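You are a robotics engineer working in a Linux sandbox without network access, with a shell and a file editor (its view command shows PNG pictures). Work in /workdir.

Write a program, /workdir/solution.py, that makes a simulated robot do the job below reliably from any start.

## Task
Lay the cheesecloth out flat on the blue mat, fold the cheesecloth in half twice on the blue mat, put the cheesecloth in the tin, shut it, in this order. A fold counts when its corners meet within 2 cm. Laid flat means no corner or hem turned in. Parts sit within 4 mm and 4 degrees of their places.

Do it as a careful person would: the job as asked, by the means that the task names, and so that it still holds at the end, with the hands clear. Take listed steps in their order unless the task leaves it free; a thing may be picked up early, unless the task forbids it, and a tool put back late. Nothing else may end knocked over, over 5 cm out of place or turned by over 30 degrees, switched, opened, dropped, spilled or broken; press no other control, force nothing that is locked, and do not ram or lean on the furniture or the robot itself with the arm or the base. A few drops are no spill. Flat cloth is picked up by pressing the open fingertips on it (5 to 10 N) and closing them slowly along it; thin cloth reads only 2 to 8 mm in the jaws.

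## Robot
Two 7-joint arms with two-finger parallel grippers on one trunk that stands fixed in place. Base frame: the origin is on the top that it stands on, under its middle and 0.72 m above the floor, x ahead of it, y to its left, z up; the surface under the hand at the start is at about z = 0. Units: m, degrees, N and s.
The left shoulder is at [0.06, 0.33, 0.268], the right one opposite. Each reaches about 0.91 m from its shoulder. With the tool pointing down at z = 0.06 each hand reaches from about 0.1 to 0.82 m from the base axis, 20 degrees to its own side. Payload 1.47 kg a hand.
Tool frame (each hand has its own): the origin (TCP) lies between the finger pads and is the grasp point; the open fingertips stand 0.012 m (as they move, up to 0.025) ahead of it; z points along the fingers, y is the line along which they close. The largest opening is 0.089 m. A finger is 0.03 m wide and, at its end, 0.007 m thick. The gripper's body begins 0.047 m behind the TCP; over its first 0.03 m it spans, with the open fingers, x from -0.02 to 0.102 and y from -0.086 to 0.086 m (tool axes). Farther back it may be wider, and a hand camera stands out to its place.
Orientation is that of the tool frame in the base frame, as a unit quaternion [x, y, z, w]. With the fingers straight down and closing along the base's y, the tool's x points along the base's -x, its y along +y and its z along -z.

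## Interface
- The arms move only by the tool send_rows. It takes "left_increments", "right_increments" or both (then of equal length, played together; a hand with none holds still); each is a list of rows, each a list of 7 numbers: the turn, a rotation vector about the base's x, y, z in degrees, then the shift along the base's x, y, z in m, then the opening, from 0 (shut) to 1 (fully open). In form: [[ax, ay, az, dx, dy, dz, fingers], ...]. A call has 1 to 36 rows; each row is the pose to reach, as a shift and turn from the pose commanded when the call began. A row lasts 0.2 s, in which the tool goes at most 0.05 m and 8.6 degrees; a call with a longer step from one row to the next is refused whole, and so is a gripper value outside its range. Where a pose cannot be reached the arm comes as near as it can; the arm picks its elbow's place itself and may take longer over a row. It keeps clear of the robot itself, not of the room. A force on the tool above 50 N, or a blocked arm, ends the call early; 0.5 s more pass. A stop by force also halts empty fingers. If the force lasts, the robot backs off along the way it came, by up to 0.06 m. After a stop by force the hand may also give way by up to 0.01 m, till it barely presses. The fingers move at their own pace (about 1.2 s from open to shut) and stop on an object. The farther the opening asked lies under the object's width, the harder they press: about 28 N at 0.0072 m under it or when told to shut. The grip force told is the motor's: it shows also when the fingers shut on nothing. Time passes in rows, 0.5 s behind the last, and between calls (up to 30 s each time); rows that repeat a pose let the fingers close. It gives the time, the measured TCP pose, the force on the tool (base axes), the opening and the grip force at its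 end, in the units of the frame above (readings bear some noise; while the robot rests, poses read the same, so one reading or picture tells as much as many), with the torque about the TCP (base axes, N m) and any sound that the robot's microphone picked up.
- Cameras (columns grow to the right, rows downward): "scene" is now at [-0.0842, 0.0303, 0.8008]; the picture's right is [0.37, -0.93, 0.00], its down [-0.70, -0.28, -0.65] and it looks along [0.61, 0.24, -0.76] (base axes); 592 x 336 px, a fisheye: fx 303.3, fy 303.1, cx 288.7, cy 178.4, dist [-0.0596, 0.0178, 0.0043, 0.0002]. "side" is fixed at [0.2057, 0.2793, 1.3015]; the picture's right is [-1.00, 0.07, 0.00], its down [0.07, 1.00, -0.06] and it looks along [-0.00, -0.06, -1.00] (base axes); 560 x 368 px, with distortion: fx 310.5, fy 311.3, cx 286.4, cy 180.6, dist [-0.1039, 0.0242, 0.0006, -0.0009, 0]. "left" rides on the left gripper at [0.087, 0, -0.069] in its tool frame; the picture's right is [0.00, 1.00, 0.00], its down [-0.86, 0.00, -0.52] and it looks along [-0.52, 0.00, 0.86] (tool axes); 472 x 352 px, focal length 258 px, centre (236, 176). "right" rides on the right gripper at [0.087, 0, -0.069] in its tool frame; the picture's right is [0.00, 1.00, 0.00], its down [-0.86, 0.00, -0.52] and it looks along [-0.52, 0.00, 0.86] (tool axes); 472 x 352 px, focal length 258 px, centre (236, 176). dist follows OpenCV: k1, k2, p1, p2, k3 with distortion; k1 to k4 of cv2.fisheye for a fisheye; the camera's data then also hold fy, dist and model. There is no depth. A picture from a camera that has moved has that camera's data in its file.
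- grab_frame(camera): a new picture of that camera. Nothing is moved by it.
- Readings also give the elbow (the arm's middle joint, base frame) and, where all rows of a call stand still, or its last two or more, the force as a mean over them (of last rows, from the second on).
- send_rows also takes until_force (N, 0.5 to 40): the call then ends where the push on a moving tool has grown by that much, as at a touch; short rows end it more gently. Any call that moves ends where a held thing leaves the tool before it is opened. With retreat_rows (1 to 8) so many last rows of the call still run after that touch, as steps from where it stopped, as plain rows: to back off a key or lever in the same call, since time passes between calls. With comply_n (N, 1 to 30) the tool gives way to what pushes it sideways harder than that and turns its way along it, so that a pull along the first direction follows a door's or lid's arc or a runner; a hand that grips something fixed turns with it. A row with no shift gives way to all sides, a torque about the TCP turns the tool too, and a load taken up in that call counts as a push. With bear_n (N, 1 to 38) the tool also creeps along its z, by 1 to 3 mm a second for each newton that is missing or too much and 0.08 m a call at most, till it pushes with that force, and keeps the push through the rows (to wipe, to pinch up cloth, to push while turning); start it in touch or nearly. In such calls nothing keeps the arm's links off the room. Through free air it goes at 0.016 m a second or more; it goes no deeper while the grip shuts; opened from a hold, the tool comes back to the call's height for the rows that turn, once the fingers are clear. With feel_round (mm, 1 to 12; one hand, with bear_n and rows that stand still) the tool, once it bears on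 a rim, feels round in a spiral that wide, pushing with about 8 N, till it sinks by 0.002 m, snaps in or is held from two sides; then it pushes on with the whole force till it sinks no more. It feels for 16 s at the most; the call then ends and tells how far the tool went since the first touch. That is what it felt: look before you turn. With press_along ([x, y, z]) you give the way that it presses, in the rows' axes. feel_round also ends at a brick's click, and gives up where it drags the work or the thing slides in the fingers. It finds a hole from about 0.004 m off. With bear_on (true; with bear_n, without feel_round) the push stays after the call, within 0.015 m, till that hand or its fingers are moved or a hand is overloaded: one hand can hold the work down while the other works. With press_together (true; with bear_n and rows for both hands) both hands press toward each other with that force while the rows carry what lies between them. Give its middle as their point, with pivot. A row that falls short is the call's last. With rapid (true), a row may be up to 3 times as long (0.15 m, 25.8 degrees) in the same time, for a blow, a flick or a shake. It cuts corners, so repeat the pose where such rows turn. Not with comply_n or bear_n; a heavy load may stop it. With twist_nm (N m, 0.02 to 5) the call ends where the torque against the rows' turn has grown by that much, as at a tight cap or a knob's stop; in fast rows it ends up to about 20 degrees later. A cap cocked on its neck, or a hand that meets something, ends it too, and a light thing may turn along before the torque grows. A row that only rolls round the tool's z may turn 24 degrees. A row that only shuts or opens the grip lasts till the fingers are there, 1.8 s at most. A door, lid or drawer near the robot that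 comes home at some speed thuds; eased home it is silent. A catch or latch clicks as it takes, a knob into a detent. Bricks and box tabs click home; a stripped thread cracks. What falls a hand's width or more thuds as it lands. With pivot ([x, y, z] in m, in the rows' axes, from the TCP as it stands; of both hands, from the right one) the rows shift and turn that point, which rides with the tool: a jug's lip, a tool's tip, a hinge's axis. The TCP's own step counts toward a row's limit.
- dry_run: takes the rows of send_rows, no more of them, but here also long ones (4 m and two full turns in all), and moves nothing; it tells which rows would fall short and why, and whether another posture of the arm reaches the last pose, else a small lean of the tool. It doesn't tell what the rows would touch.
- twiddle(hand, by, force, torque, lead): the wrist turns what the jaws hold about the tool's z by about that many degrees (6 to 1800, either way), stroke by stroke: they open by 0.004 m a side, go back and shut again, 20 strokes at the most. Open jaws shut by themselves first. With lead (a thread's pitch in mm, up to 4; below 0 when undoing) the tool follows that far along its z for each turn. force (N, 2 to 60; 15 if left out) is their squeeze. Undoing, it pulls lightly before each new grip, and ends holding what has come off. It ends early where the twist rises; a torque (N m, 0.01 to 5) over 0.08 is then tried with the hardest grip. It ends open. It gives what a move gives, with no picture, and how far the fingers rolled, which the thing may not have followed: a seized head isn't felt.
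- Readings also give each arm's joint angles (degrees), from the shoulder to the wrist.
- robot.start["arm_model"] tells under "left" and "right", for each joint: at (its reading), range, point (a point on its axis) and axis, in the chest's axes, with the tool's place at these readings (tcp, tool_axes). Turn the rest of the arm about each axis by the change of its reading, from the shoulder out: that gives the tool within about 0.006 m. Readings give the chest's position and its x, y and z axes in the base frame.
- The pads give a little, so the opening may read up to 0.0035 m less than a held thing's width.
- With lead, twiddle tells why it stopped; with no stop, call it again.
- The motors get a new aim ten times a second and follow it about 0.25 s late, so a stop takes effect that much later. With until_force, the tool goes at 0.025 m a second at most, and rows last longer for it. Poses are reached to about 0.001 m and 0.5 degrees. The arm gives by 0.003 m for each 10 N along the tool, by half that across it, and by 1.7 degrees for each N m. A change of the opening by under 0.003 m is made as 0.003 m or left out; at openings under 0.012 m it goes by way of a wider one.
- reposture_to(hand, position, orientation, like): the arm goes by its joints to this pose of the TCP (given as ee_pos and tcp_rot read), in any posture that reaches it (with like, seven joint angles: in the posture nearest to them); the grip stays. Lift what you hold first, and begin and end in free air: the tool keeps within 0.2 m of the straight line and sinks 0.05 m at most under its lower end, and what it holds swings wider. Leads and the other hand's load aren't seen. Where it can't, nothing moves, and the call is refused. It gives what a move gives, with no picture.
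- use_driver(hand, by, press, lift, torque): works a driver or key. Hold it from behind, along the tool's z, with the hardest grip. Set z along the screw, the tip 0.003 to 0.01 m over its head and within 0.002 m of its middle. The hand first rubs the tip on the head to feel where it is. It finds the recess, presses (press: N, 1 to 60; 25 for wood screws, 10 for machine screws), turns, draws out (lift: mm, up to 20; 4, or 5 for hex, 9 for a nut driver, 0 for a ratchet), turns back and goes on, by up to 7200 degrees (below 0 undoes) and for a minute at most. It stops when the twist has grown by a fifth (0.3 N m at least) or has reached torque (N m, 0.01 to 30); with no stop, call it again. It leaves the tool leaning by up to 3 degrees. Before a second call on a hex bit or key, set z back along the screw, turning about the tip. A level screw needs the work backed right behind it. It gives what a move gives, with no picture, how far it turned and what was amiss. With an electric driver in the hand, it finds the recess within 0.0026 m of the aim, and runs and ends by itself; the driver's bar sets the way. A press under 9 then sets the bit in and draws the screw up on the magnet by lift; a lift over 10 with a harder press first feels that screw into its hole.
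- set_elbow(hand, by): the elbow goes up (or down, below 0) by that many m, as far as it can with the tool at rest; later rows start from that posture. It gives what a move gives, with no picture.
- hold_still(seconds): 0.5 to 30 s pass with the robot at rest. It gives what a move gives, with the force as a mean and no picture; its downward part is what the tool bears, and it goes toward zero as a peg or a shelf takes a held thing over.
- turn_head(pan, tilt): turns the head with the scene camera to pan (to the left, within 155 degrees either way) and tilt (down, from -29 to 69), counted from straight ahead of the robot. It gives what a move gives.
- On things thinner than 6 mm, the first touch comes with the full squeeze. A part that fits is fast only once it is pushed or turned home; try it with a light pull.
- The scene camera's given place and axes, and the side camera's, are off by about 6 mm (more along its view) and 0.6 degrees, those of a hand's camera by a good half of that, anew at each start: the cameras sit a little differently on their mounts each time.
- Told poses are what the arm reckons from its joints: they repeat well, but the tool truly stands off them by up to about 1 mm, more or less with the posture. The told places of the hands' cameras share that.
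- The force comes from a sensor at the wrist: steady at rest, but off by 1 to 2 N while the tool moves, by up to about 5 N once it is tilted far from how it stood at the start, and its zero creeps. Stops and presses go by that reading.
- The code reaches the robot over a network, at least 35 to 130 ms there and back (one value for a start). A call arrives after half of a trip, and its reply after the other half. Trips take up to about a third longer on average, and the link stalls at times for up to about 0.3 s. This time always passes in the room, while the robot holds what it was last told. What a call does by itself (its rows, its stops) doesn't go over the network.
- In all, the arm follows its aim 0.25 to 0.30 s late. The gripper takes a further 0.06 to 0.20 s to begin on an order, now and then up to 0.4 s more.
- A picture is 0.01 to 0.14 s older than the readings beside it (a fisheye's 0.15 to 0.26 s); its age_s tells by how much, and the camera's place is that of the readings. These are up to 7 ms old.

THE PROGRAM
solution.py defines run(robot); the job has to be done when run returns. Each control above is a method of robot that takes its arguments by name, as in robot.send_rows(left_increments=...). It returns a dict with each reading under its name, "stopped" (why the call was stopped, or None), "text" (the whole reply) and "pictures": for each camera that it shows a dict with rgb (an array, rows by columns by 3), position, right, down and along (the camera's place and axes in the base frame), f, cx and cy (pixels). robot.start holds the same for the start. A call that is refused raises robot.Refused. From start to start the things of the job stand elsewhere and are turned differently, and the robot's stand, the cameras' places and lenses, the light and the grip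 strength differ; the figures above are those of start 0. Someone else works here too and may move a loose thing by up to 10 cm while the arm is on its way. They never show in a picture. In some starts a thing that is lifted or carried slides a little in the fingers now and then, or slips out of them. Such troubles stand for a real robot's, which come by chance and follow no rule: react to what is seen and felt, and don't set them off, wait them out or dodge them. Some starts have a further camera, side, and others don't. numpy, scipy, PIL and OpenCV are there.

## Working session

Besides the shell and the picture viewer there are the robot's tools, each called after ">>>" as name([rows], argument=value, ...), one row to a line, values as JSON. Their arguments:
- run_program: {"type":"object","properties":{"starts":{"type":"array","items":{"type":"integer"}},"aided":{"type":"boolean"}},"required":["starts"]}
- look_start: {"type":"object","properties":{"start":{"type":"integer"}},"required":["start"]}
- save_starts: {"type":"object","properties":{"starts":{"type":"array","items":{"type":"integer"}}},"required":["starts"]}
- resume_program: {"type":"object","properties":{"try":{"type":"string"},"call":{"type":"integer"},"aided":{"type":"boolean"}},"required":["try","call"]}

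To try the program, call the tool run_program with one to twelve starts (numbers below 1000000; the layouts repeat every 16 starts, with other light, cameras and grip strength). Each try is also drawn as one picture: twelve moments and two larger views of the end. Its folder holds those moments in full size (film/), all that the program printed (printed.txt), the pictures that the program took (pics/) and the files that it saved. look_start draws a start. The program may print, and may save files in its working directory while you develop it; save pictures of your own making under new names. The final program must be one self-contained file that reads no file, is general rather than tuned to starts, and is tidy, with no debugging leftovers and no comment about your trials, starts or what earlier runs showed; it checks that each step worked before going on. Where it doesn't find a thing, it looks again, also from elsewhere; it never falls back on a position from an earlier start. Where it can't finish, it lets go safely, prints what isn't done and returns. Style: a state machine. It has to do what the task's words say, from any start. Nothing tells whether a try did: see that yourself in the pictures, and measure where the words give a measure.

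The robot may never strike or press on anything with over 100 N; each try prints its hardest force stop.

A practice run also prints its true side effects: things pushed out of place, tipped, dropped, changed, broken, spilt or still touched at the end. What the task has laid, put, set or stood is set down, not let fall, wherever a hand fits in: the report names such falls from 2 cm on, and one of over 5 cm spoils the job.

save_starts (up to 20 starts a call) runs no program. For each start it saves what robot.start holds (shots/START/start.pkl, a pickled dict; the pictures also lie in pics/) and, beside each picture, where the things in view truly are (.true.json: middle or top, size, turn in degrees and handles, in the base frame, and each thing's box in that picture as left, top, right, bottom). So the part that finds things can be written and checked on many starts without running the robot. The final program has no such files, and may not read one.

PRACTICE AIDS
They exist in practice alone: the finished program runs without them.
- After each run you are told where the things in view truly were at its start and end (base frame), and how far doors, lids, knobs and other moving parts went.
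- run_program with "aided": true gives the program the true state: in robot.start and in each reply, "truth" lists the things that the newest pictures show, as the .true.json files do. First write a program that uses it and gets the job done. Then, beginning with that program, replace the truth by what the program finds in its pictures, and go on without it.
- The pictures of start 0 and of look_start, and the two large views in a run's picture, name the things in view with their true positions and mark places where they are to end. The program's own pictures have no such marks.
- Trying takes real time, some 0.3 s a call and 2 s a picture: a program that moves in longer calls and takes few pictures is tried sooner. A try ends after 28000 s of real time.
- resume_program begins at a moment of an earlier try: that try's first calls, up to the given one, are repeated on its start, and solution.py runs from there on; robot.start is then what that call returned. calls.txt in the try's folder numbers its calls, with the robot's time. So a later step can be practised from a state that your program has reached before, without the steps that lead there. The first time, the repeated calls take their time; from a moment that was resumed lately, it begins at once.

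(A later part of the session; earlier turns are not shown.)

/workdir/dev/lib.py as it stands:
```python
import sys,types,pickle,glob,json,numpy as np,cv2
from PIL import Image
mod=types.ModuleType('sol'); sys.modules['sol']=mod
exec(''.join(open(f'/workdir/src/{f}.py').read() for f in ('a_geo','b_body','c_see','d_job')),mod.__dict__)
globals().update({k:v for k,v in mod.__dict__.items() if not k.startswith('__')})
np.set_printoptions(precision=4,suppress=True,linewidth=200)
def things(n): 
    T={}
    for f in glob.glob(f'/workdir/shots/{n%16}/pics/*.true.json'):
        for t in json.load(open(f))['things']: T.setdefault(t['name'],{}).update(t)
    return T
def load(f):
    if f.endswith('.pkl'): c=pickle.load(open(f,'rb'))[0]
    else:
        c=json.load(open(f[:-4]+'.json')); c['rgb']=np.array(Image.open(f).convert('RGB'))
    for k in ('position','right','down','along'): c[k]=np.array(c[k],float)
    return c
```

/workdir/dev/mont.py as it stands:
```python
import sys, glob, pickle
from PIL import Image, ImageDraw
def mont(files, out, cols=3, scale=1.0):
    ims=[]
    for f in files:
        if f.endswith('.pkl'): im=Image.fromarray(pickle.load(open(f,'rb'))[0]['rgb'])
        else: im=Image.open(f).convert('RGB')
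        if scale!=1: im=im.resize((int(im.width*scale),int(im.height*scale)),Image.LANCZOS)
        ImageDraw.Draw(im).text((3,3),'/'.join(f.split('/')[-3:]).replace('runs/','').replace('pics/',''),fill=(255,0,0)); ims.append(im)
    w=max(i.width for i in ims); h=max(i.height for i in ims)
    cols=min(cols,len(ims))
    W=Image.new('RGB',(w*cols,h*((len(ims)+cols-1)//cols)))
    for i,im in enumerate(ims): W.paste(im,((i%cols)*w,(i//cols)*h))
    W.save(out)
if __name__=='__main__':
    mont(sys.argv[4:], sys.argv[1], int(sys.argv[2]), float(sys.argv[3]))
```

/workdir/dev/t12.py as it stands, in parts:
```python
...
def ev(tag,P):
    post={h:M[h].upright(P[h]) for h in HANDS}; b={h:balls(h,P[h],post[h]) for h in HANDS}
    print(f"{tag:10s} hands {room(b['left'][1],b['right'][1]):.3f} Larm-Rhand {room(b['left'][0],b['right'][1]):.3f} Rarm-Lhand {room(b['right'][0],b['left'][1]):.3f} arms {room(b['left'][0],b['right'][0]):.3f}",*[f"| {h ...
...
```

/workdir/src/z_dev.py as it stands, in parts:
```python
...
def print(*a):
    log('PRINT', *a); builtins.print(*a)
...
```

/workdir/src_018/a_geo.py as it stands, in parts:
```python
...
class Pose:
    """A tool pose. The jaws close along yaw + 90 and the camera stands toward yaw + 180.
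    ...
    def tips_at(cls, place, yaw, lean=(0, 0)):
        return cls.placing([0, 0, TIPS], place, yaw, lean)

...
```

```bash
cd /workdir/dev; for n in 114 116 118 125 126; do grep -A14 '== fold_twice' ../runs/020_start$n/log.txt | head -15 | grep -E 'pic|scoop' | sed 's/ open.*//' | cut -c1-150; echo; done; grep -E 'rub<scoop|move<scoop' ../runs/020_start126/moves.txt | cut -c1-220; python3 mont.py /tmp/m1.png 3 1.0 ../runs/020_start126/p01[4-7]*.pkl ../runs/020_start126/p02[0-2]*.pkl ../runs/020_start114/p01[67]*.pkl
```

```text
171.6 pic 14 fold_twice own [[0.455, 0.382, 0.004], [0.456, 0.383, 0.006], [0.458, 0.087, 0.006], [0.451, 0.084, 0.004]]
     scoop 0.0111 right [0.3209 0.089 ]
179.5 pic 15 fold_twice own [[0.455, 0.382, 0.004], [0.456, 0.383, 0.006], [0.45, 0.087, 0.005], [0.447, 0.085, 0.004]]
     scoop 0.0041 left [0.4407 0.086 ]
186.0 pic 16 fold_twice own [[0.458, 0.379, 0.004], [0.459, 0.378, 0.005], [0.449, 0.166, 0.071], [0.41, 0.098, 0.004]]
188.6 pic 17 fold_twice own [[0.458, 0.379, 0.004], [0.459, 0.378, 0.005], [0.447, 0.3, 0.087], [0.367, 0.214, 0.027]]
190.7 pic 18 land own [[0.458, 0.379, 0.004], [0.46, 0.378, 0.005], [0.447, 0.356, 0.03], [0.364, 0.244, 0.021]]
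192.7 pic 19 freed own [[0.458, 0.379, 0.004], [0.46, 0.378, 0.005], [0.447, 0.355, 0.029], [0.36, 0.253, 0.018]]
195.3 pic 20 land own [[0.458, 0.379, 0.004], [0.46, 0.378, 0.005], [0.447, 0.355, 0.029], [0.36, 0.252, 0.017]]
197.4 pic 21 freed own [[0.458, 0.379, 0.004], [0.46, 0.378, 0.005], [0.454, 0.379, 0.007], [0.361, 0.252, 0.017]]

173.6 pic 14 fold_twice own [[0.46, 0.376, 0.004], [0.461, 0.375, 0.005], [0.463, 0.08, 0.005], [0.457, 0.078, 0.004]]
     scoop 0.0039 right [0.3267 0.081 ]
180.6 pic 15 fold_twice own [[0.46, 0.376, 0.004], [0.461, 0.375, 0.005], [0.452, 0.08, 0.005], [0.45, 0.079, 0.004]]
     scoop 0.0023 left [0.4448 0.0783]
186.6 pic 16 fold_twice own [[0.464, 0.373, 0.004], [0.465, 0.372, 0.005], [0.457, 0.159, 0.068], [0.441, 0.159, 0.058]]
189.0 pic 17 fold_twice own [[0.464, 0.373, 0.004], [0.464, 0.372, 0.005], [0.458, 0.289, 0.085], [0.442, 0.285, 0.077]]
191.2 pic 18 land own [[0.466, 0.372, 0.004], [0.467, 0.371, 0.005], [0.457, 0.347, 0.026], [0.441, 0.343, 0.018]]
193.2 pic 19 freed own [[0.466, 0.372, 0.004], [0.467, 0.371, 0.005], [0.457, 0.347, 0.026], [0.441, 0.343, 0.018]]
195.0 pic 20 land own [[0.466, 0.372, 0.004], [0.467, 0.371, 0.005], [0.457, 0.347, 0.026], [0.441, 0.343, 0.018]]
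197.8 pic 21 freed own [[0.466, 0.372, 0.004], [0.467, 0.371, 0.005], [0.456, 0.385, 0.004], [0.444, 0.353, 0.016]]

175.7 pic 15 fold_twice own [[0.457, 0.328, 0.004], [0.461, 0.327, 0.006], [0.461, 0.033, 0.008], [0.452, 0.03, 0.004]]
     scoop 0.0036 right [0.3229 0.033 ]
183.8 pic 16 fold_twice own [[0.457, 0.327, 0.004], [0.461, 0.326, 0.005], [0.441, 0.031, 0.006], [0.428, 0.031, 0.004]]
     scoop 0.0068 left [0.4419 0.033 ]
190.3 pic 17 fold_twice own [[0.463, 0.321, 0.004], [0.466, 0.32, 0.005], [0.443, 0.114, 0.08], [0.415, 0.104, 0.062]]
192.7 pic 18 fold_twice own [[0.463, 0.321, 0.004], [0.466, 0.32, 0.005], [0.447, 0.248, 0.098], [0.418, 0.232, 0.082]]
194.8 pic 19 land own [[0.465, 0.32, 0.004], [0.468, 0.318, 0.005], [0.449, 0.302, 0.039], [0.42, 0.286, 0.024]]
196.9 pic 20 freed own [[0.465, 0.32, 0.004], [0.468, 0.318, 0.005], [0.449, 0.302, 0.039], [0.417, 0.29, 0.021]]
198.9 pic 21 land own [[0.465, 0.32, 0.004], [0.468, 0.318, 0.005], [0.449, 0.302, 0.039], [0.417, 0.29, 0.021]]
201.1 pic 22 freed own [[0.465, 0.32, 0.004], [0.468, 0.318, 0.005], [0.456, 0.325, 0.007], [0.428, 0.307, 0.023]]

176.4 pic 14 fold_twice own [[0.452, 0.281, 0.004], [0.453, 0.281, 0.006], [0.458, -0.014, 0.006], [0.45, -0.017, 0.004]]
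     scoop 0.0096 right [ 0.3251 -0.0161]
185.0 pic 15 fold_twice own [[0.452, 0.281, 0.004], [0.453, 0.28, 0.005], [0.45, -0.014, 0.005], [0.447, -0.015, 0.004]]
     scoop 0.006 left [ 0.4391 -0.015 ]
191.3 pic 16 fold_twice own [[0.456, 0.278, 0.004], [0.457, 0.277, 0.005], [0.45, 0.065, 0.067], [0.43, 0.05, 0.056]]
193.7 pic 17 fold_twice own [[0.456, 0.278, 0.004], [0.457, 0.277, 0.005], [0.45, 0.195, 0.086], [0.429, 0.176, 0.074]]
195.8 pic 18 land own [[0.456, 0.28, 0.004], [0.457, 0.279, 0.005], [0.45, 0.252, 0.027], [0.43, 0.234, 0.021]]
197.9 pic 19 freed own [[0.456, 0.281, 0.004], [0.457, 0.279, 0.005], [0.45, 0.252, 0.027], [0.43, 0.234, 0.021]]
199.9 pic 20 land own [[0.456, 0.281, 0.004], [0.457, 0.279, 0.005], [0.45, 0.252, 0.027], [0.43, 0.234, 0.021]]
202.8 pic 21 freed own [[0.457, 0.28, 0.004], [0.458, 0.279, 0.005], [0.451, 0.283, 0.011], [0.439, 0.256, 0.027]]

175.6 pic 14 fold_twice own [[0.458, 0.284, 0.004], [0.46, 0.282, 0.005], [0.464, -0.011, 0.008], [0.458, -0.014, 0.004]]
     scoop 0.0033 right [ 0.3309 -0.011 ]
183.7 pic 15 fold_twice own [[0.458, 0.284, 0.004], [0.461, 0.282, 0.005], [0.454, -0.012, 0.006], [0.451, -0.013, 0.004]]
     scoop 0.0027 left [ 0.445 -0.012]
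190.4 pic 16 fold_twice own [[0.466, 0.279, 0.004], [0.468, 0.277, 0.005], [0.456, 0.067, 0.067], [0.441, 0.066, 0.057]]
192.8 pic 17 fold_twice own [[0.466, 0.279, 0.004], [0.468, 0.277, 0.005], [0.457, 0.198, 0.085], [0.442, 0.194, 0.076]]
195.1 pic 18 land own [[0.467, 0.279, 0.004], [0.47, 0.277, 0.005], [0.46, 0.254, 0.027], [0.445, 0.25, 0.018]]
197.3 pic 19 freed own [[0.467, 0.279, 0.004], [0.47, 0.277, 0.005], [0.46, 0.254, 0.027], [0.446, 0.25, 0.018]]
199.3 pic 20 land own [[0.467, 0.279, 0.004], [0.47, 0.277, 0.005], [0.46, 0.254, 0.027], [0.446, 0.25, 0.018]]
201.5 pic 21 freed own [[0.467, 0.279, 0.004], [0.47, 0.277, 0.005], [0.461, 0.283, 0.006], [0.446, 0.259, 0.018]]

177.2 +1.6 send_rows move<scoop<fold_twice | r [0.3309 0.0013 0.0094] -0 [-0.  4.] g35.7 J[38, 12, 11, 140, 0, 26, -131] F[-0.2, 0.4, 0.1]
179.6 +2.4 send_rows rub<scoop<fold_twice | r [0.3334 0.0213 0.0043] -0 [0. 4.] g3.3 J[40, 15, 11, 137, -2, 25, -127] F[-0.3, -3.2, 13.4]
186.0 +2.3 send_rows move<scoop<fold_twice | l [ 0.4446 -0.0008  0.0106] -180 [-0.  4.] g36.0 J[46, 26, -4, 117, -1, 40, 42] F[0.1, -0.1, -0.1]
188.5 +2.5 send_rows rub<scoop<fold_twice | l [0.4471 0.0129 0.0045] -180 [0. 3.] g2.7 J[45, 25, -5, 120, -1, 37, 41] F[-0.5, -2.6, 11.9]
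215.7 +1.5 send_rows move<scoop<stow | l [0.4536 0.2682 0.0096] -230 [-5. -4.] g46.5 J[8, 11, -1, 140, 8, 34, -50] F[0.8, -0.1, -0.2]
218.7 +3.0 send_rows rub<scoop<stow | l [0.4397 0.2529 0.0058] -230 [-4. -4.] g4.5 J[10, 10, 0, 143, 8, 31, -47] F[2.0, 2.1, 12.9]
```

View /tmp/m1.png

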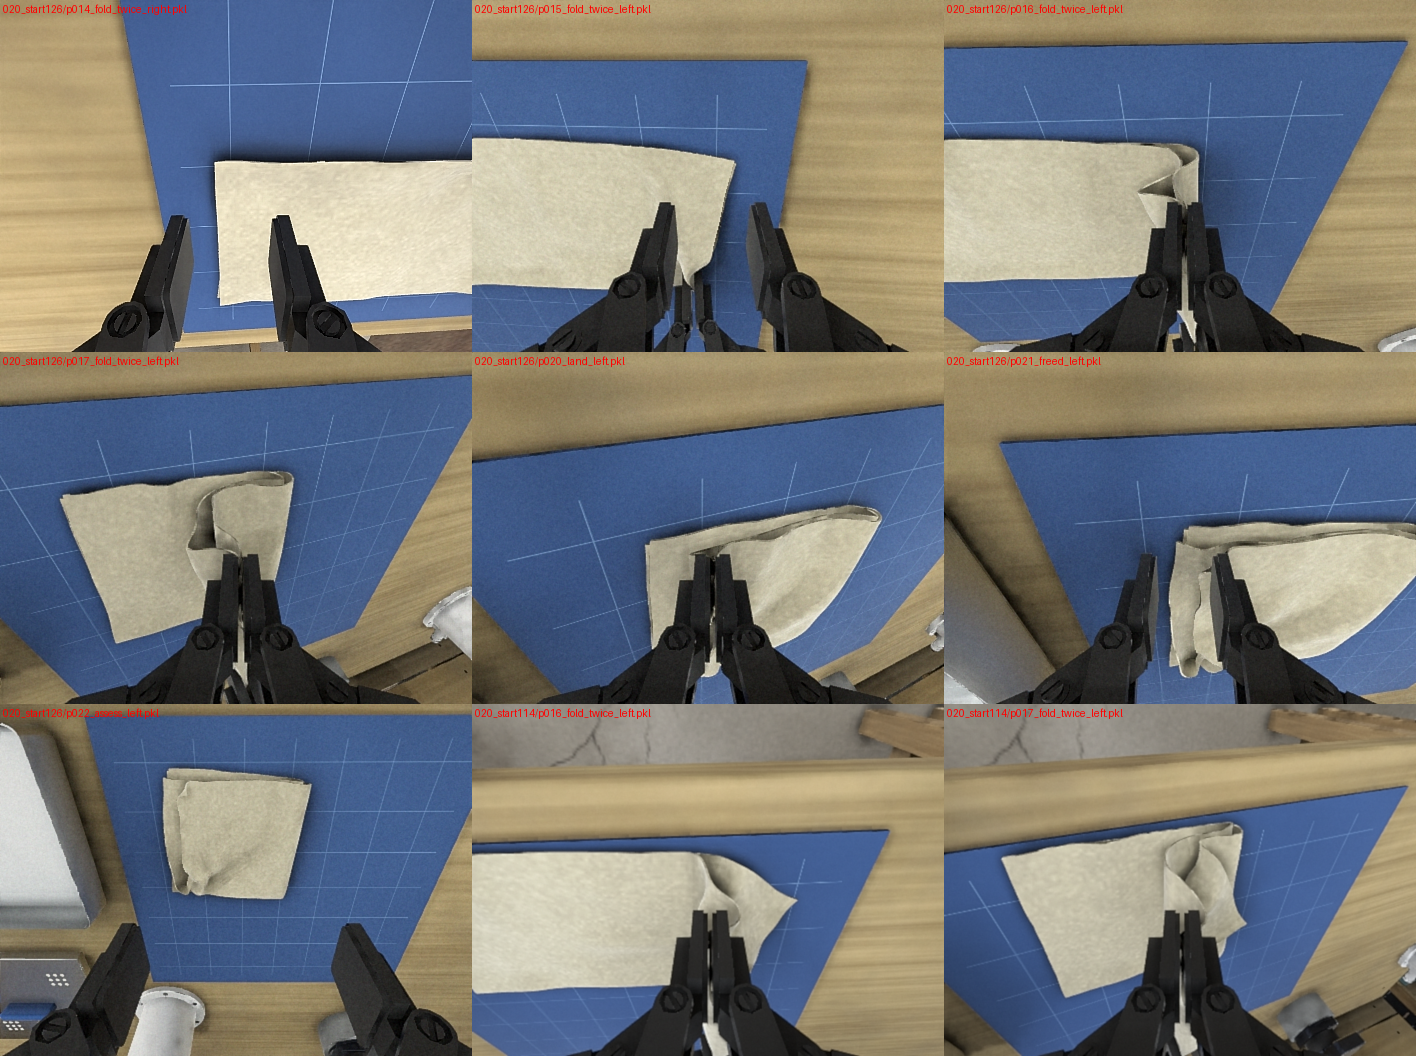

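```bash
cd /workdir/dev; cat > t13.py <<'E'
from t12 import *
for xf,yl in ((0.405,0.05),(0.46,0.05),(0.46,-0.05)):
  print('far edge',xf,'mat low',yl)
  def P(y,z,pl,pr,ol,orr):
    return {'left':Pose.tips_at([xf-0.02,y,z],-180,(-ol,pl)),'right':Pose.tips_at([xf-0.135,y,z],0,(orr,pr))}
  for tag,a in (('scoop',(yl+0.04,0.005,4,4,0,14)),('peek',(yl+0.1,0.07,-5,5,5,14)),('top',(yl+0.04,0.3,-10,5,8,14)),('top',(yl+0.04,0.3,-15,10,8,14)),('drape',(yl+0.24,0.13,-15,8,8,14)),('look',(yl+0.15,0.08,-10,6,5,14)),('land',(yl+0.09,0.012,0,4,0,14)),('land',(yl+0.09,0.012,-4,4,3,14))):
    ev(tag,P(*a))
E
python3 t13.py | cut -c1-170; grep -A8 "== assess (stage 1" ../runs/020_start113/log.txt | cut -c1-170; grep -B1 -A12 "== take_lid" ../runs/020_start125/log.txt | cut -c1-200 | head -60
```

```text
[[-175.0, 175.0], [-116.0, 118.0], [-175.0, 175.0], [-3.0, 181.0], [-175.0, 175.0], [-95.0, 178.0], [-175.0, 175.0]]
far edge 0.405 mat low 0.05
scoop      hands 0.058 Larm-Rhand 0.037 Rarm-Lhand 0.094 arms 0.080 | l J4 140 J6 31 J7 43 el [0.15 0.26 0.54] e0 | r J4 136 J6 21 J7 -85 el [ 0.12 -0.21  0.53] e0
peek       hands 0.071 Larm-Rhand 0.043 Rarm-Lhand 0.145 arms 0.103 | l J4 145 J6 41 J7 18 el [0.09 0.32 0.56] e0 | r J4 125 J6 32 J7 -93 el [ 0.1  -0.21  0.54] e0
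top        hands 0.080 Larm-Rhand 0.067 Rarm-Lhand 0.179 arms 0.144 | l J4 115 J6 80 J7 26 el [0.05 0.34 0.57] e0 | r J4 116 J6 66 J7 -107 el [ 0.06 -0.33  0.57] e0
top        hands 0.083 Larm-Rhand 0.100 Rarm-Lhand 0.198 arms 0.175 | l J4 118 J6 78 J7 22 el [0.04 0.34 0.56] e0 | r J4 121 J6 59 J7 -108 el [ 0.05 -0.35  0.56] e0
drape      hands 0.083 Larm-Rhand 0.025 Rarm-Lhand 0.185 arms 0.092 | l J4 144 J6 60 J7 -13 el [0.04 0.33 0.56] e0 | r J4 91 J6 48 J7 -96 el [ 0.11 -0.14  0.49] e0
look       hands 0.074 Larm-Rhand 0.040 Rarm-Lhand 0.160 arms 0.104 | l J4 149 J6 43 J7 4 el [0.06 0.33 0.57] e0 | r J4 114 J6 36 J7 -93 el [ 0.11 -0.18  0.52] e0
land       hands 0.058 Larm-Rhand 0.029 Rarm-Lhand 0.105 arms 0.079 | l J4 148 J6 27 J7 30 el [0.13 0.29 0.56] e0 | r J4 126 J6 25 J7 -87 el [ 0.12 -0.18  0.52] e0
land       hands 0.066 Larm-Rhand 0.038 Rarm-Lhand 0.126 arms 0.089 | l J4 148 J6 28 J7 19 el [0.13 0.29 0.55] e0 | r J4 126 J6 25 J7 -87 el [ 0.12 -0.18  0.52] e0
far edge 0.46 mat low 0.05
scoop      hands 0.058 Larm-Rhand 0.029 Rarm-Lhand 0.105 arms 0.082 | l J4 131 J6 34 J7 39 el [0.18 0.25 0.53] e0 | r J4 132 J6 20 J7 -94 el [ 0.14 -0.2   0.53] e0
peek       hands 0.071 Larm-Rhand 0.039 Rarm-Lhand 0.153 arms 0.102 | l J4 135 J6 43 J7 15 el [0.13 0.3  0.56] e0 | r J4 121 J6 32 J7 -100 el [ 0.12 -0.2   0.53] e0
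top        hands 0.080 Larm-Rhand 0.058 Rarm-Lhand 0.184 arms 0.136 | l J4 106 J6 81 J7 23 el [0.09 0.32 0.56] e0 | r J4 112 J6 64 J7 -114 el [ 0.07 -0.31  0.56] e0
top        hands 0.083 Larm-Rhand 0.091 Rarm-Lhand 0.202 arms 0.168 | l J4 109 J6 79 J7 19 el [0.08 0.32 0.56] e0 | r J4 117 J6 58 J7 -115 el [ 0.06 -0.33  0.57] e0
drape      hands 0.083 Larm-Rhand 0.026 Rarm-Lhand 0.190 arms 0.094 | l J4 134 J6 60 J7 -12 el [0.09 0.33 0.56] e0 | r J4 86 J6 48 J7 -102 el [ 0.13 -0.14  0.48] e0
look       hands 0.074 Larm-Rhand 0.036 Rarm-Lhand 0.167 arms 0.104 | l J4 139 J6 45 J7 2 el [0.11 0.32 0.56] e0 | r J4 110 J6 36 J7 -100 el [ 0.13 -0.18  0.51] e0
land       hands 0.058 Larm-Rhand 0.022 Rarm-Lhand 0.114 arms 0.081 | l J4 138 J6 30 J7 27 el [0.16 0.28 0.54] e0 | r J4 122 J6 25 J7 -95 el [ 0.14 -0.18  0.51] e0
land       hands 0.066 Larm-Rhand 0.032 Rarm-Lhand 0.135 arms 0.091 | l J4 137 J6 32 J7 17 el [0.16 0.28 0.54] e0 | r J4 122 J6 25 J7 -95 el [ 0.14 -0.18  0.51] e0
far edge 0.46 mat low -0.05
scoop      hands 0.058 Larm-Rhand 0.041 Rarm-Lhand 0.105 arms 0.093 | l J4 116 J6 40 J7 46 el [0.19 0.21 0.51] e0 | r J4 149 J6 13 J7 -94 el [ 0.12 -0.26  0.55] e0
peek       hands 0.071 Larm-Rhand 0.055 Rarm-Lhand 0.156 arms 0.124 | l J4 125 J6 44 J7 26 el [0.16 0.27 0.54] e0 | r J4 140 J6 25 J7 -104 el [ 0.1  -0.27  0.56] e0
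top        hands 0.080 Larm-Rhand 0.085 Rarm-Lhand 0.190 arms 0.162 | l J4 95 J6 80 J7 33 el [0.13 0.28 0.55] e0 | r J4 128 J6 64 J7 -121 el [ 0.02 -0.39  0.56] e0
top        hands 0.083 Larm-Rhand 0.115 Rarm-Lhand 0.207 arms 0.192 | l J4 99 J6 77 J7 30 el [0.12 0.29 0.56] e0 | r J4 132 J6 59 J7 -124 el [ 0.01 -0.4   0.55] e0
drape      hands 0.083 Larm-Rhand 0.055 Rarm-Lhand 0.191 arms 0.129 | l J4 133 J6 56 J7 -1 el [0.1  0.32 0.56] e0 | r J4 112 J6 39 J7 -103 el [ 0.12 -0.21  0.53] e0
look       hands 0.074 Larm-Rhand 0.056 Rarm-Lhand 0.169 arms 0.127 | l J4 132 J6 43 J7 14 el [0.13 0.29 0.55] e0 | r J4 131 J6 28 J7 -103 el [ 0.11 -0.24  0.55] e0
land       hands 0.058 Larm-Rhand 0.038 Rarm-Lhand 0.114 arms 0.095 | l J4 127 J6 34 J7 37 el [0.18 0.24 0.53] e0 | r J4 141 J6 17 J7 -95 el [ 0.13 -0.23  0.54] e0
land       hands 0.066 Larm-Rhand 0.048 Rarm-Lhand 0.135 arms 0.107 | l J4 127 J6 34 J7 28 el [0.18 0.24 0.53] e0 | r J4 141 J6 17 J7 -95 el [ 0.13 -0.23  0.54] e0
193.3 == assess (stage 1; call 80)
199.9 pic 14 assess own [[0.151, 0.376, 0.005], [0.443, 0.362, 0.012], [0.429, 0.068, 0.002], [0.136, 0.086, 0.004]] open 0.99 top 0.013
     B([0.2891 0.2258] yaw 176.7 0.3006 x 0.2986 top 0.0000) fill 0.968 sight 0.93 sides [0.293 0.287 0.29  0.293]
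201.1 pic 15 assess own [[0.151, 0.376, 0.005], [0.443, 0.362, 0.012], [0.429, 0.068, 0.002], [0.136, 0.086, 0.004]] open 0.99 top 0.013
     B([0.2894 0.2253] yaw 86.4 0.3006 x 0.3000 top 0.0000) fill 0.963 sight 0.93 sides [0.293 0.288 0.291 0.294]
PRINT assess: the cloth does not lie as it should
201.1 == recover (stage 0; call 86)
201.1 == assess (stage 0; call 86)
202.6 pic 16 assess own [[0.151, 0.376, 0.005], [0.443, 0.362, 0.012], [0.429, 0.068, 0.002], [0.136, 0.086, 0.004]] open 0.99 top 0.013
--
304.5 == assess (stage 1; call 127)
310.4 pic 20 assess own [[0.137, 0.083, 0.005], [0.15, 0.373, 0.009], [0.443, 0.371, 0.001], [0.42, 0.086, 0.013]] open 0.99 top 0.013
     B([0.289  0.2281] yaw 178.1 0.3024 x 0.2999 top 0.0000) fill 0.957 sight 0.95 sides [0.292 0.289 0.277 0.296]
311.4 pic 21 assess own [[0.137, 0.083, 0.005], [0.15, 0.373, 0.009], [0.443, 0.371, 0.001], [0.42, 0.086, 0.013]] open 0.99 top 0.013
     B([0.2891 0.2291] yaw 177.9 0.3016 x 0.3009 top 0.0000) fill 0.956 sight 0.95 sides [0.291 0.289 0.279 0.295]
311.4 == fold_once (stage 1; call 133)
     pinch {'left': 0.0023, 'right': 0.0029}
     span 0.270
346.2 == assess (stage 2; call 145)
     B([0.3672 0.4985] yaw 90.0 0.1530 x 0.1480 top 0.0000) fill 0.959 sight 1.00 sides [0.128 0.138 0.138 0.146]
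242.3 == take_lid (stage 4; call 124)
245.6 pic 31 take_lid lid [0.044, 0.563, 0.02] 48.0 0 tin [0.352, 0.49, 0.025] 90.0
     lid (B([0.0439 0.5619] yaw 48.4 0.0815 x 0.0159 top 0.0000), B([0.0446 0.5616] yaw 48.4 0.2240 x 0.2240 top 0.0177))
249.6 pic 32 take_lid lid [0.044, 0.563, 0.02] 48.0 0 tin [0.352, 0.49, 0.025] 90.0
254.8 == shut (stage 4; call 133)
254.8 pic 33 lidheld lid [0.045, 0.562, 0.02] 48.0 0 tin [0.352, 0.49, 0.025] 90.0
256.4 note ['stopped in row 5 (left hand): the held thing left the tool; the commanded pose is now the measured one']
PRINT shut: stopped in row 5 (left hand): the held thing left the tool; the commanded pose is now the measured one
256.4 == recover (stage 4; call 135)
     lid let go [0.0608 0.562  0.1864]
260.4 == check_stowed (stage 4; call 138)
262.8 pic 34 check_stowed own [[0.437, 0.562, 0.005], [0.436, 0.564, 0.005], [0.43, 0.572, 0.009], [0.431, 0.558, 0.027]] open 0.27 top 0.03
     tin (B([0.3515 0.4897] yaw 0.0 0.2170 x 0.2130 top 0.0000), B([0.3518 0.4882] yaw 0.1 0.2163 x 0.2163 top 0.0000))
--
     B([0.368  0.4988] yaw 90.5 0.1522 x 0.1515 top 0.0000) fill 0.938 sight 1.00 sides [0.129 0.139 0.139 0.143]
262.8 == take_lid (stage 4; call 141)
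265.2 pic 36 take_lid lid [0.045, 0.564, 0.02] 49.0 0 tin [0.352, 0.49, 0.025] 90.0
     lid (B([0.0446 0.5626] yaw 48.8 0.0812 x 0.0151 top 0.0000), B([0.0456 0.5632] yaw 48.7 0.2240 x 0.2240 top 0.0181))
267.1 pic 37 take_lid lid [0.045, 0.564, 0.02] 49.0 0 tin [0.352, 0.49, 0.025] 90.0
272.7 == shut (stage 4; call 149)
272.7 pic 38 lidheld lid [0.046, 0.563, 0.02] 49.0 0 tin [0.352, 0.49, 0.025] 90.0
     lid touch [0.3517 0.4887 0.0629] (np.float64(-0.0003998999497747853), np.float64(0.0))
279.4 pic 39 lidon lid [0.352, 0.489, 0.058] 90.0 0 tin [0.352, 0.49, 0.025] 90.0
296.7 note ['the left tool went since the first touch: [-0.006, 0.0016, -0.0017]']
PRINT shut: the lid does not go down on the tin
296.7 == give_up (stage 4; call 154)
296.7 pic 40 lidheld lid [0.346, 0.491, 0.058] 90.0 0 tin [0.348, 0.489, 0.025] 90.0
     lid touch [0.0454 0.5635 0.0232] (np.float64(-0.0003998999497747853), np.float64(0.0))
```

```bash
cd /workdir/dev; grep -E 'take_lid|shut|recover' ../runs/020_start125/moves.txt | grep -v grab | cut -c1-260; ls ../runs/020_start125/*.pkl | tail -12; python3 mont.py /tmp/m1.png 3 1.0 ../runs/020_start113/p014*.pkl ../runs/020_start113/p020*.pkl ../runs/020_start113/p022*.pkl ../runs/020_start125/p026*.pkl ../runs/020_start125/p030*.pkl ../runs/020_start125/p033*.pkl  ../runs/020_start125/p03[6-9]*.pkl
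```

```text
248.2 +2.6 reposture_to reposture<hover<take_lid | l [0.0445 0.5616 0.1174] -132 [0. 0.] g88.9 J[-92, -46, -2, 169, -2, 57, -44] F[0.1, -0.6, 0.0]
249.6 +1.4 send_rows move<hover<take_lid | l [0.0445 0.5615 0.0785] -131 [-0. -0.] g40.0 J[-91, -40, -3, 173, -3, 47, -43] F[-0.5, -0.7, 0.1]
250.9 +1.3 send_rows move<take_lid | l [0.0453 0.5611 0.0295] -131 [-0. -0.] g40.0 J[-91, -28, -4, 176, -3, 32, -43] F[-0.3, -0.9, -0.1]
252.6 +1.7 send_rows move<take_lid | l [0.0444 0.5622 0.0142] -131 [0. 0.] g40.0 J[-91, -23, -5, 176, -3, 26, -43] F[-0.2, -1.1, 1.1] stopped in row 6 (left hand): the force on the tool changed by as much as was asked; the commanded pose now lies on the row's 
253.4 +0.8 send_rows move<take_lid | l [0.0446 0.5619 0.0187] -131 [0. 0.] g40.3 J[-91, -24, -5, 176, -4, 28, -43] F[-0.3, -1.1, -0.1]
254.8 +1.4 send_rows set_grips<take_lid | l [0.0446 0.5618 0.0188] -131 [0. 0.] g14.0 J[-91, -24, -5, 176, -4, 28, -43] F[-0.1, -0.6, -0.1]
256.4 +1.6 send_rows move<carry_lid<shut | l [0.0612 0.562  0.0961] -129 [-0. -0.] g0.0 J[-88, -43, -1, 171, -2, 52, -38] F[-0.2, -1.1, 0.1] stopped in row 5 (left hand): the held thing left the tool; the commanded pose is now the measured one
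257.6 +1.2 send_rows move<withdraw<free_hands<recover | l [0.0608 0.562  0.1864] -129 [-0.  0.] g0.0 J[-88, -51, -2, 159, -1, 71, -38] F[-0.1, -0.5, -0.2]
259.3 +1.7 send_rows set_grips<let_lid_go<free_hands<recover | l [0.0609 0.5618 0.1863] -129 [0. 0.] g40.0 J[-88, -51, -1, 159, -1, 71, -38] F[-0.5, -0.5, -0.3]
265.2 +2.4 reposture_to reposture<go<look<search<find_lid<take_lid | l [0.0352 0.5528 0.2667] -135 [11. 11.] g88.9 J[-108, -62, -3, 153, 12, 82, -66] F[-0.2, -0.7, -0.1]
267.1 +1.9 send_rows move<hover<take_lid | l [0.046  0.5624 0.0783] -132 [-0. -0.] g40.0 J[-106, -40, 15, 172, 13, 48, -54] F[-0.4, -1.2, 0.2]
268.4 +1.3 send_rows move<take_lid | l [0.0457 0.564  0.0301] -132 [0. 0.] g40.0 J[-105, -28, 16, 176, 14, 32, -54] F[-0.2, -0.6, 0.1]
270.3 +1.9 send_rows move<take_lid | l [0.045  0.5632 0.0141] -131 [-0.  0.] g40.0 J[-105, -23, 16, 176, 14, 27, -54] F[-0.8, -1.0, 2.0] stopped in row 7 (left hand): the force on the tool changed by as much as was asked; the commanded pose now lies on the row
271.1 +0.8 send_rows move<take_lid | l [0.0459 0.5632 0.0185] -131 [0. 0.] g40.0 J[-105, -25, 16, 176, 14, 28, -53] F[-0.2, -0.5, 0.3]
272.7 +1.6 send_rows set_grips<take_lid | l [0.0459 0.5631 0.0186] -131 [0. 0.] g14.0 J[-105, -25, 16, 176, 14, 28, -54] F[-0.5, -1.7, 2.9]
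277.4 +4.7 send_rows move<carry_lid<shut | l [0.3517 0.4883 0.0805] -90 [-0. -0.] g14.0 J[-93, -33, 66, 152, 40, 51, 31] F[-0.6, -0.5, -2.0]
279.4 +2.0 send_rows move<carry_lid<shut | l [0.3517 0.4887 0.0629] -90 [-0. -0.] g14.0 J[-95, -30, 70, 153, 41, 46, 31] F[-0.3, -0.8, -1.5] stopped in row 7 (left hand): the force on the tool changed by as much as was asked; the commanded pose now lies on the
296.7 +17.3 send_rows shut | l [0.346  0.4908 0.0612] -90 [ 0. -0.] g14.0 J[-94, -28, 68, 154, 39, 45, 32] F[0.4, -3.8, 6.2] the left tool went since the first touch: [-0.006, 0.0016, -0.0017]
../runs/020_start125/p030_check_stowed_left.pkl
../runs/020_start125/p031_take_lid_left.pkl
../runs/020_start125/p032_take_lid_left.pkl
../runs/020_start125/p033_lidheld_left.pkl
../runs/020_start125/p034_check_stowed_left.pkl
../runs/020_start125/p035_check_stowed_left.pkl
../runs/020_start125/p036_take_lid_left.pkl
../runs/020_start125/p037_take_lid_left.pkl
../runs/020_start125/p038_lidheld_left.pkl
../runs/020_start125/p039_lidon_left.pkl
../runs/020_start125/p040_lidheld_left.pkl
../runs/020_start125/p041_lidon_left.pkl
```

View /tmp/m1.png

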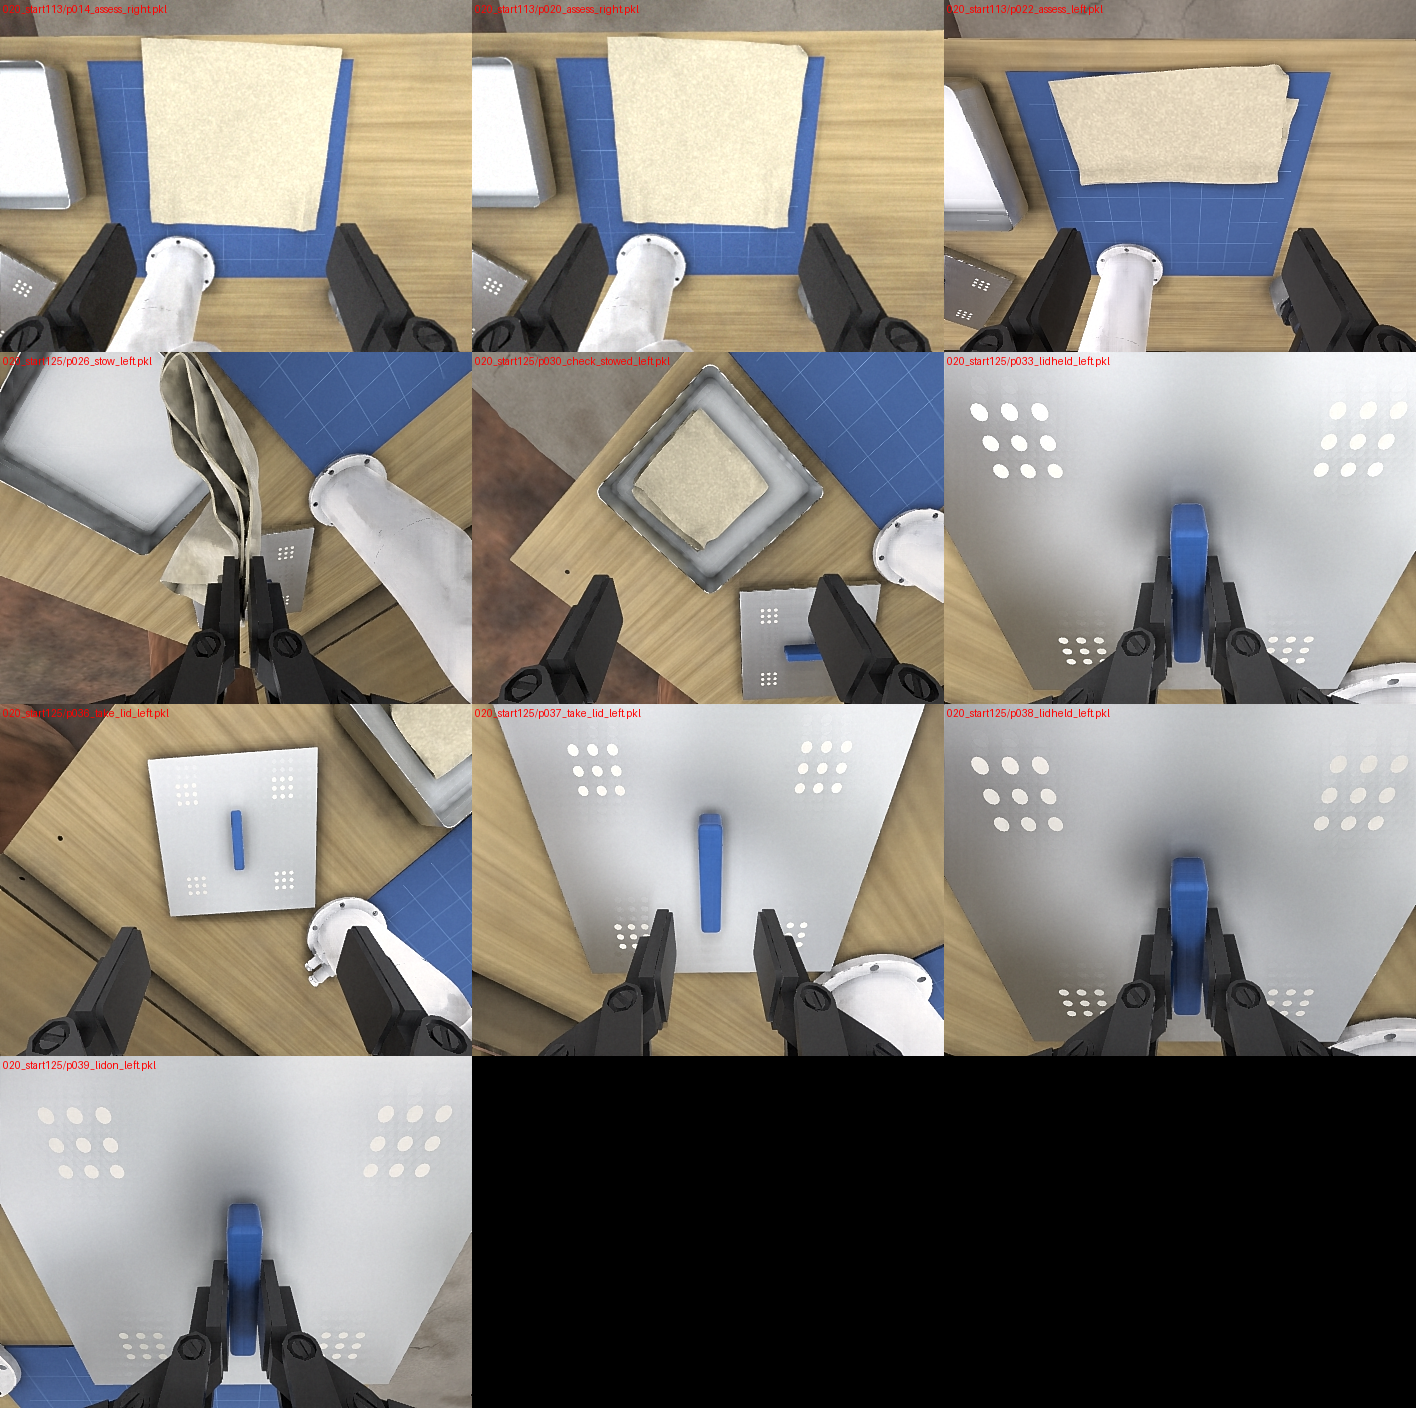

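```bash
cd /workdir; ls; ls src dev; wc -l src/*.py; cat build.sh
```

```text
build.sh
dev
pics
runs
shots
solution.py
src
src_011
src_018
start0
dev:
base.py
brief.sh
draw.py
e1.py
e2.py
e3.py
e4.py
e5.py
e6.py
e7.py
kin.py
lib.py
mock.py
mont.py
ov.py
seq.py
t1.py
t10.py
t11.py
t12.py
t13.py
t2.py
t3.py
t4.py
t5.py
t6.py
t7.py
t8.py
t9.py
vis.py

src:
a_geo.py
b_body.py
c_see.py
d_job.py
x1.py
x2.py
x3.py
x4.py
x5.py
x6.py
z_dev.py
z_resume.py
  154 src/a_geo.py
  197 src/b_body.py
  420 src/c_see.py
  608 src/d_job.py
   67 src/x1.py
  110 src/x2.py
   95 src/x3.py
    6 src/x4.py
   47 src/x5.py
   30 src/x6.py
   71 src/z_dev.py
   18 src/z_resume.py
 1823 total
cat src/a_geo.py src/b_body.py src/c_see.py src/d_job.py src/z_dev.py src/$1.py > solution.py
```

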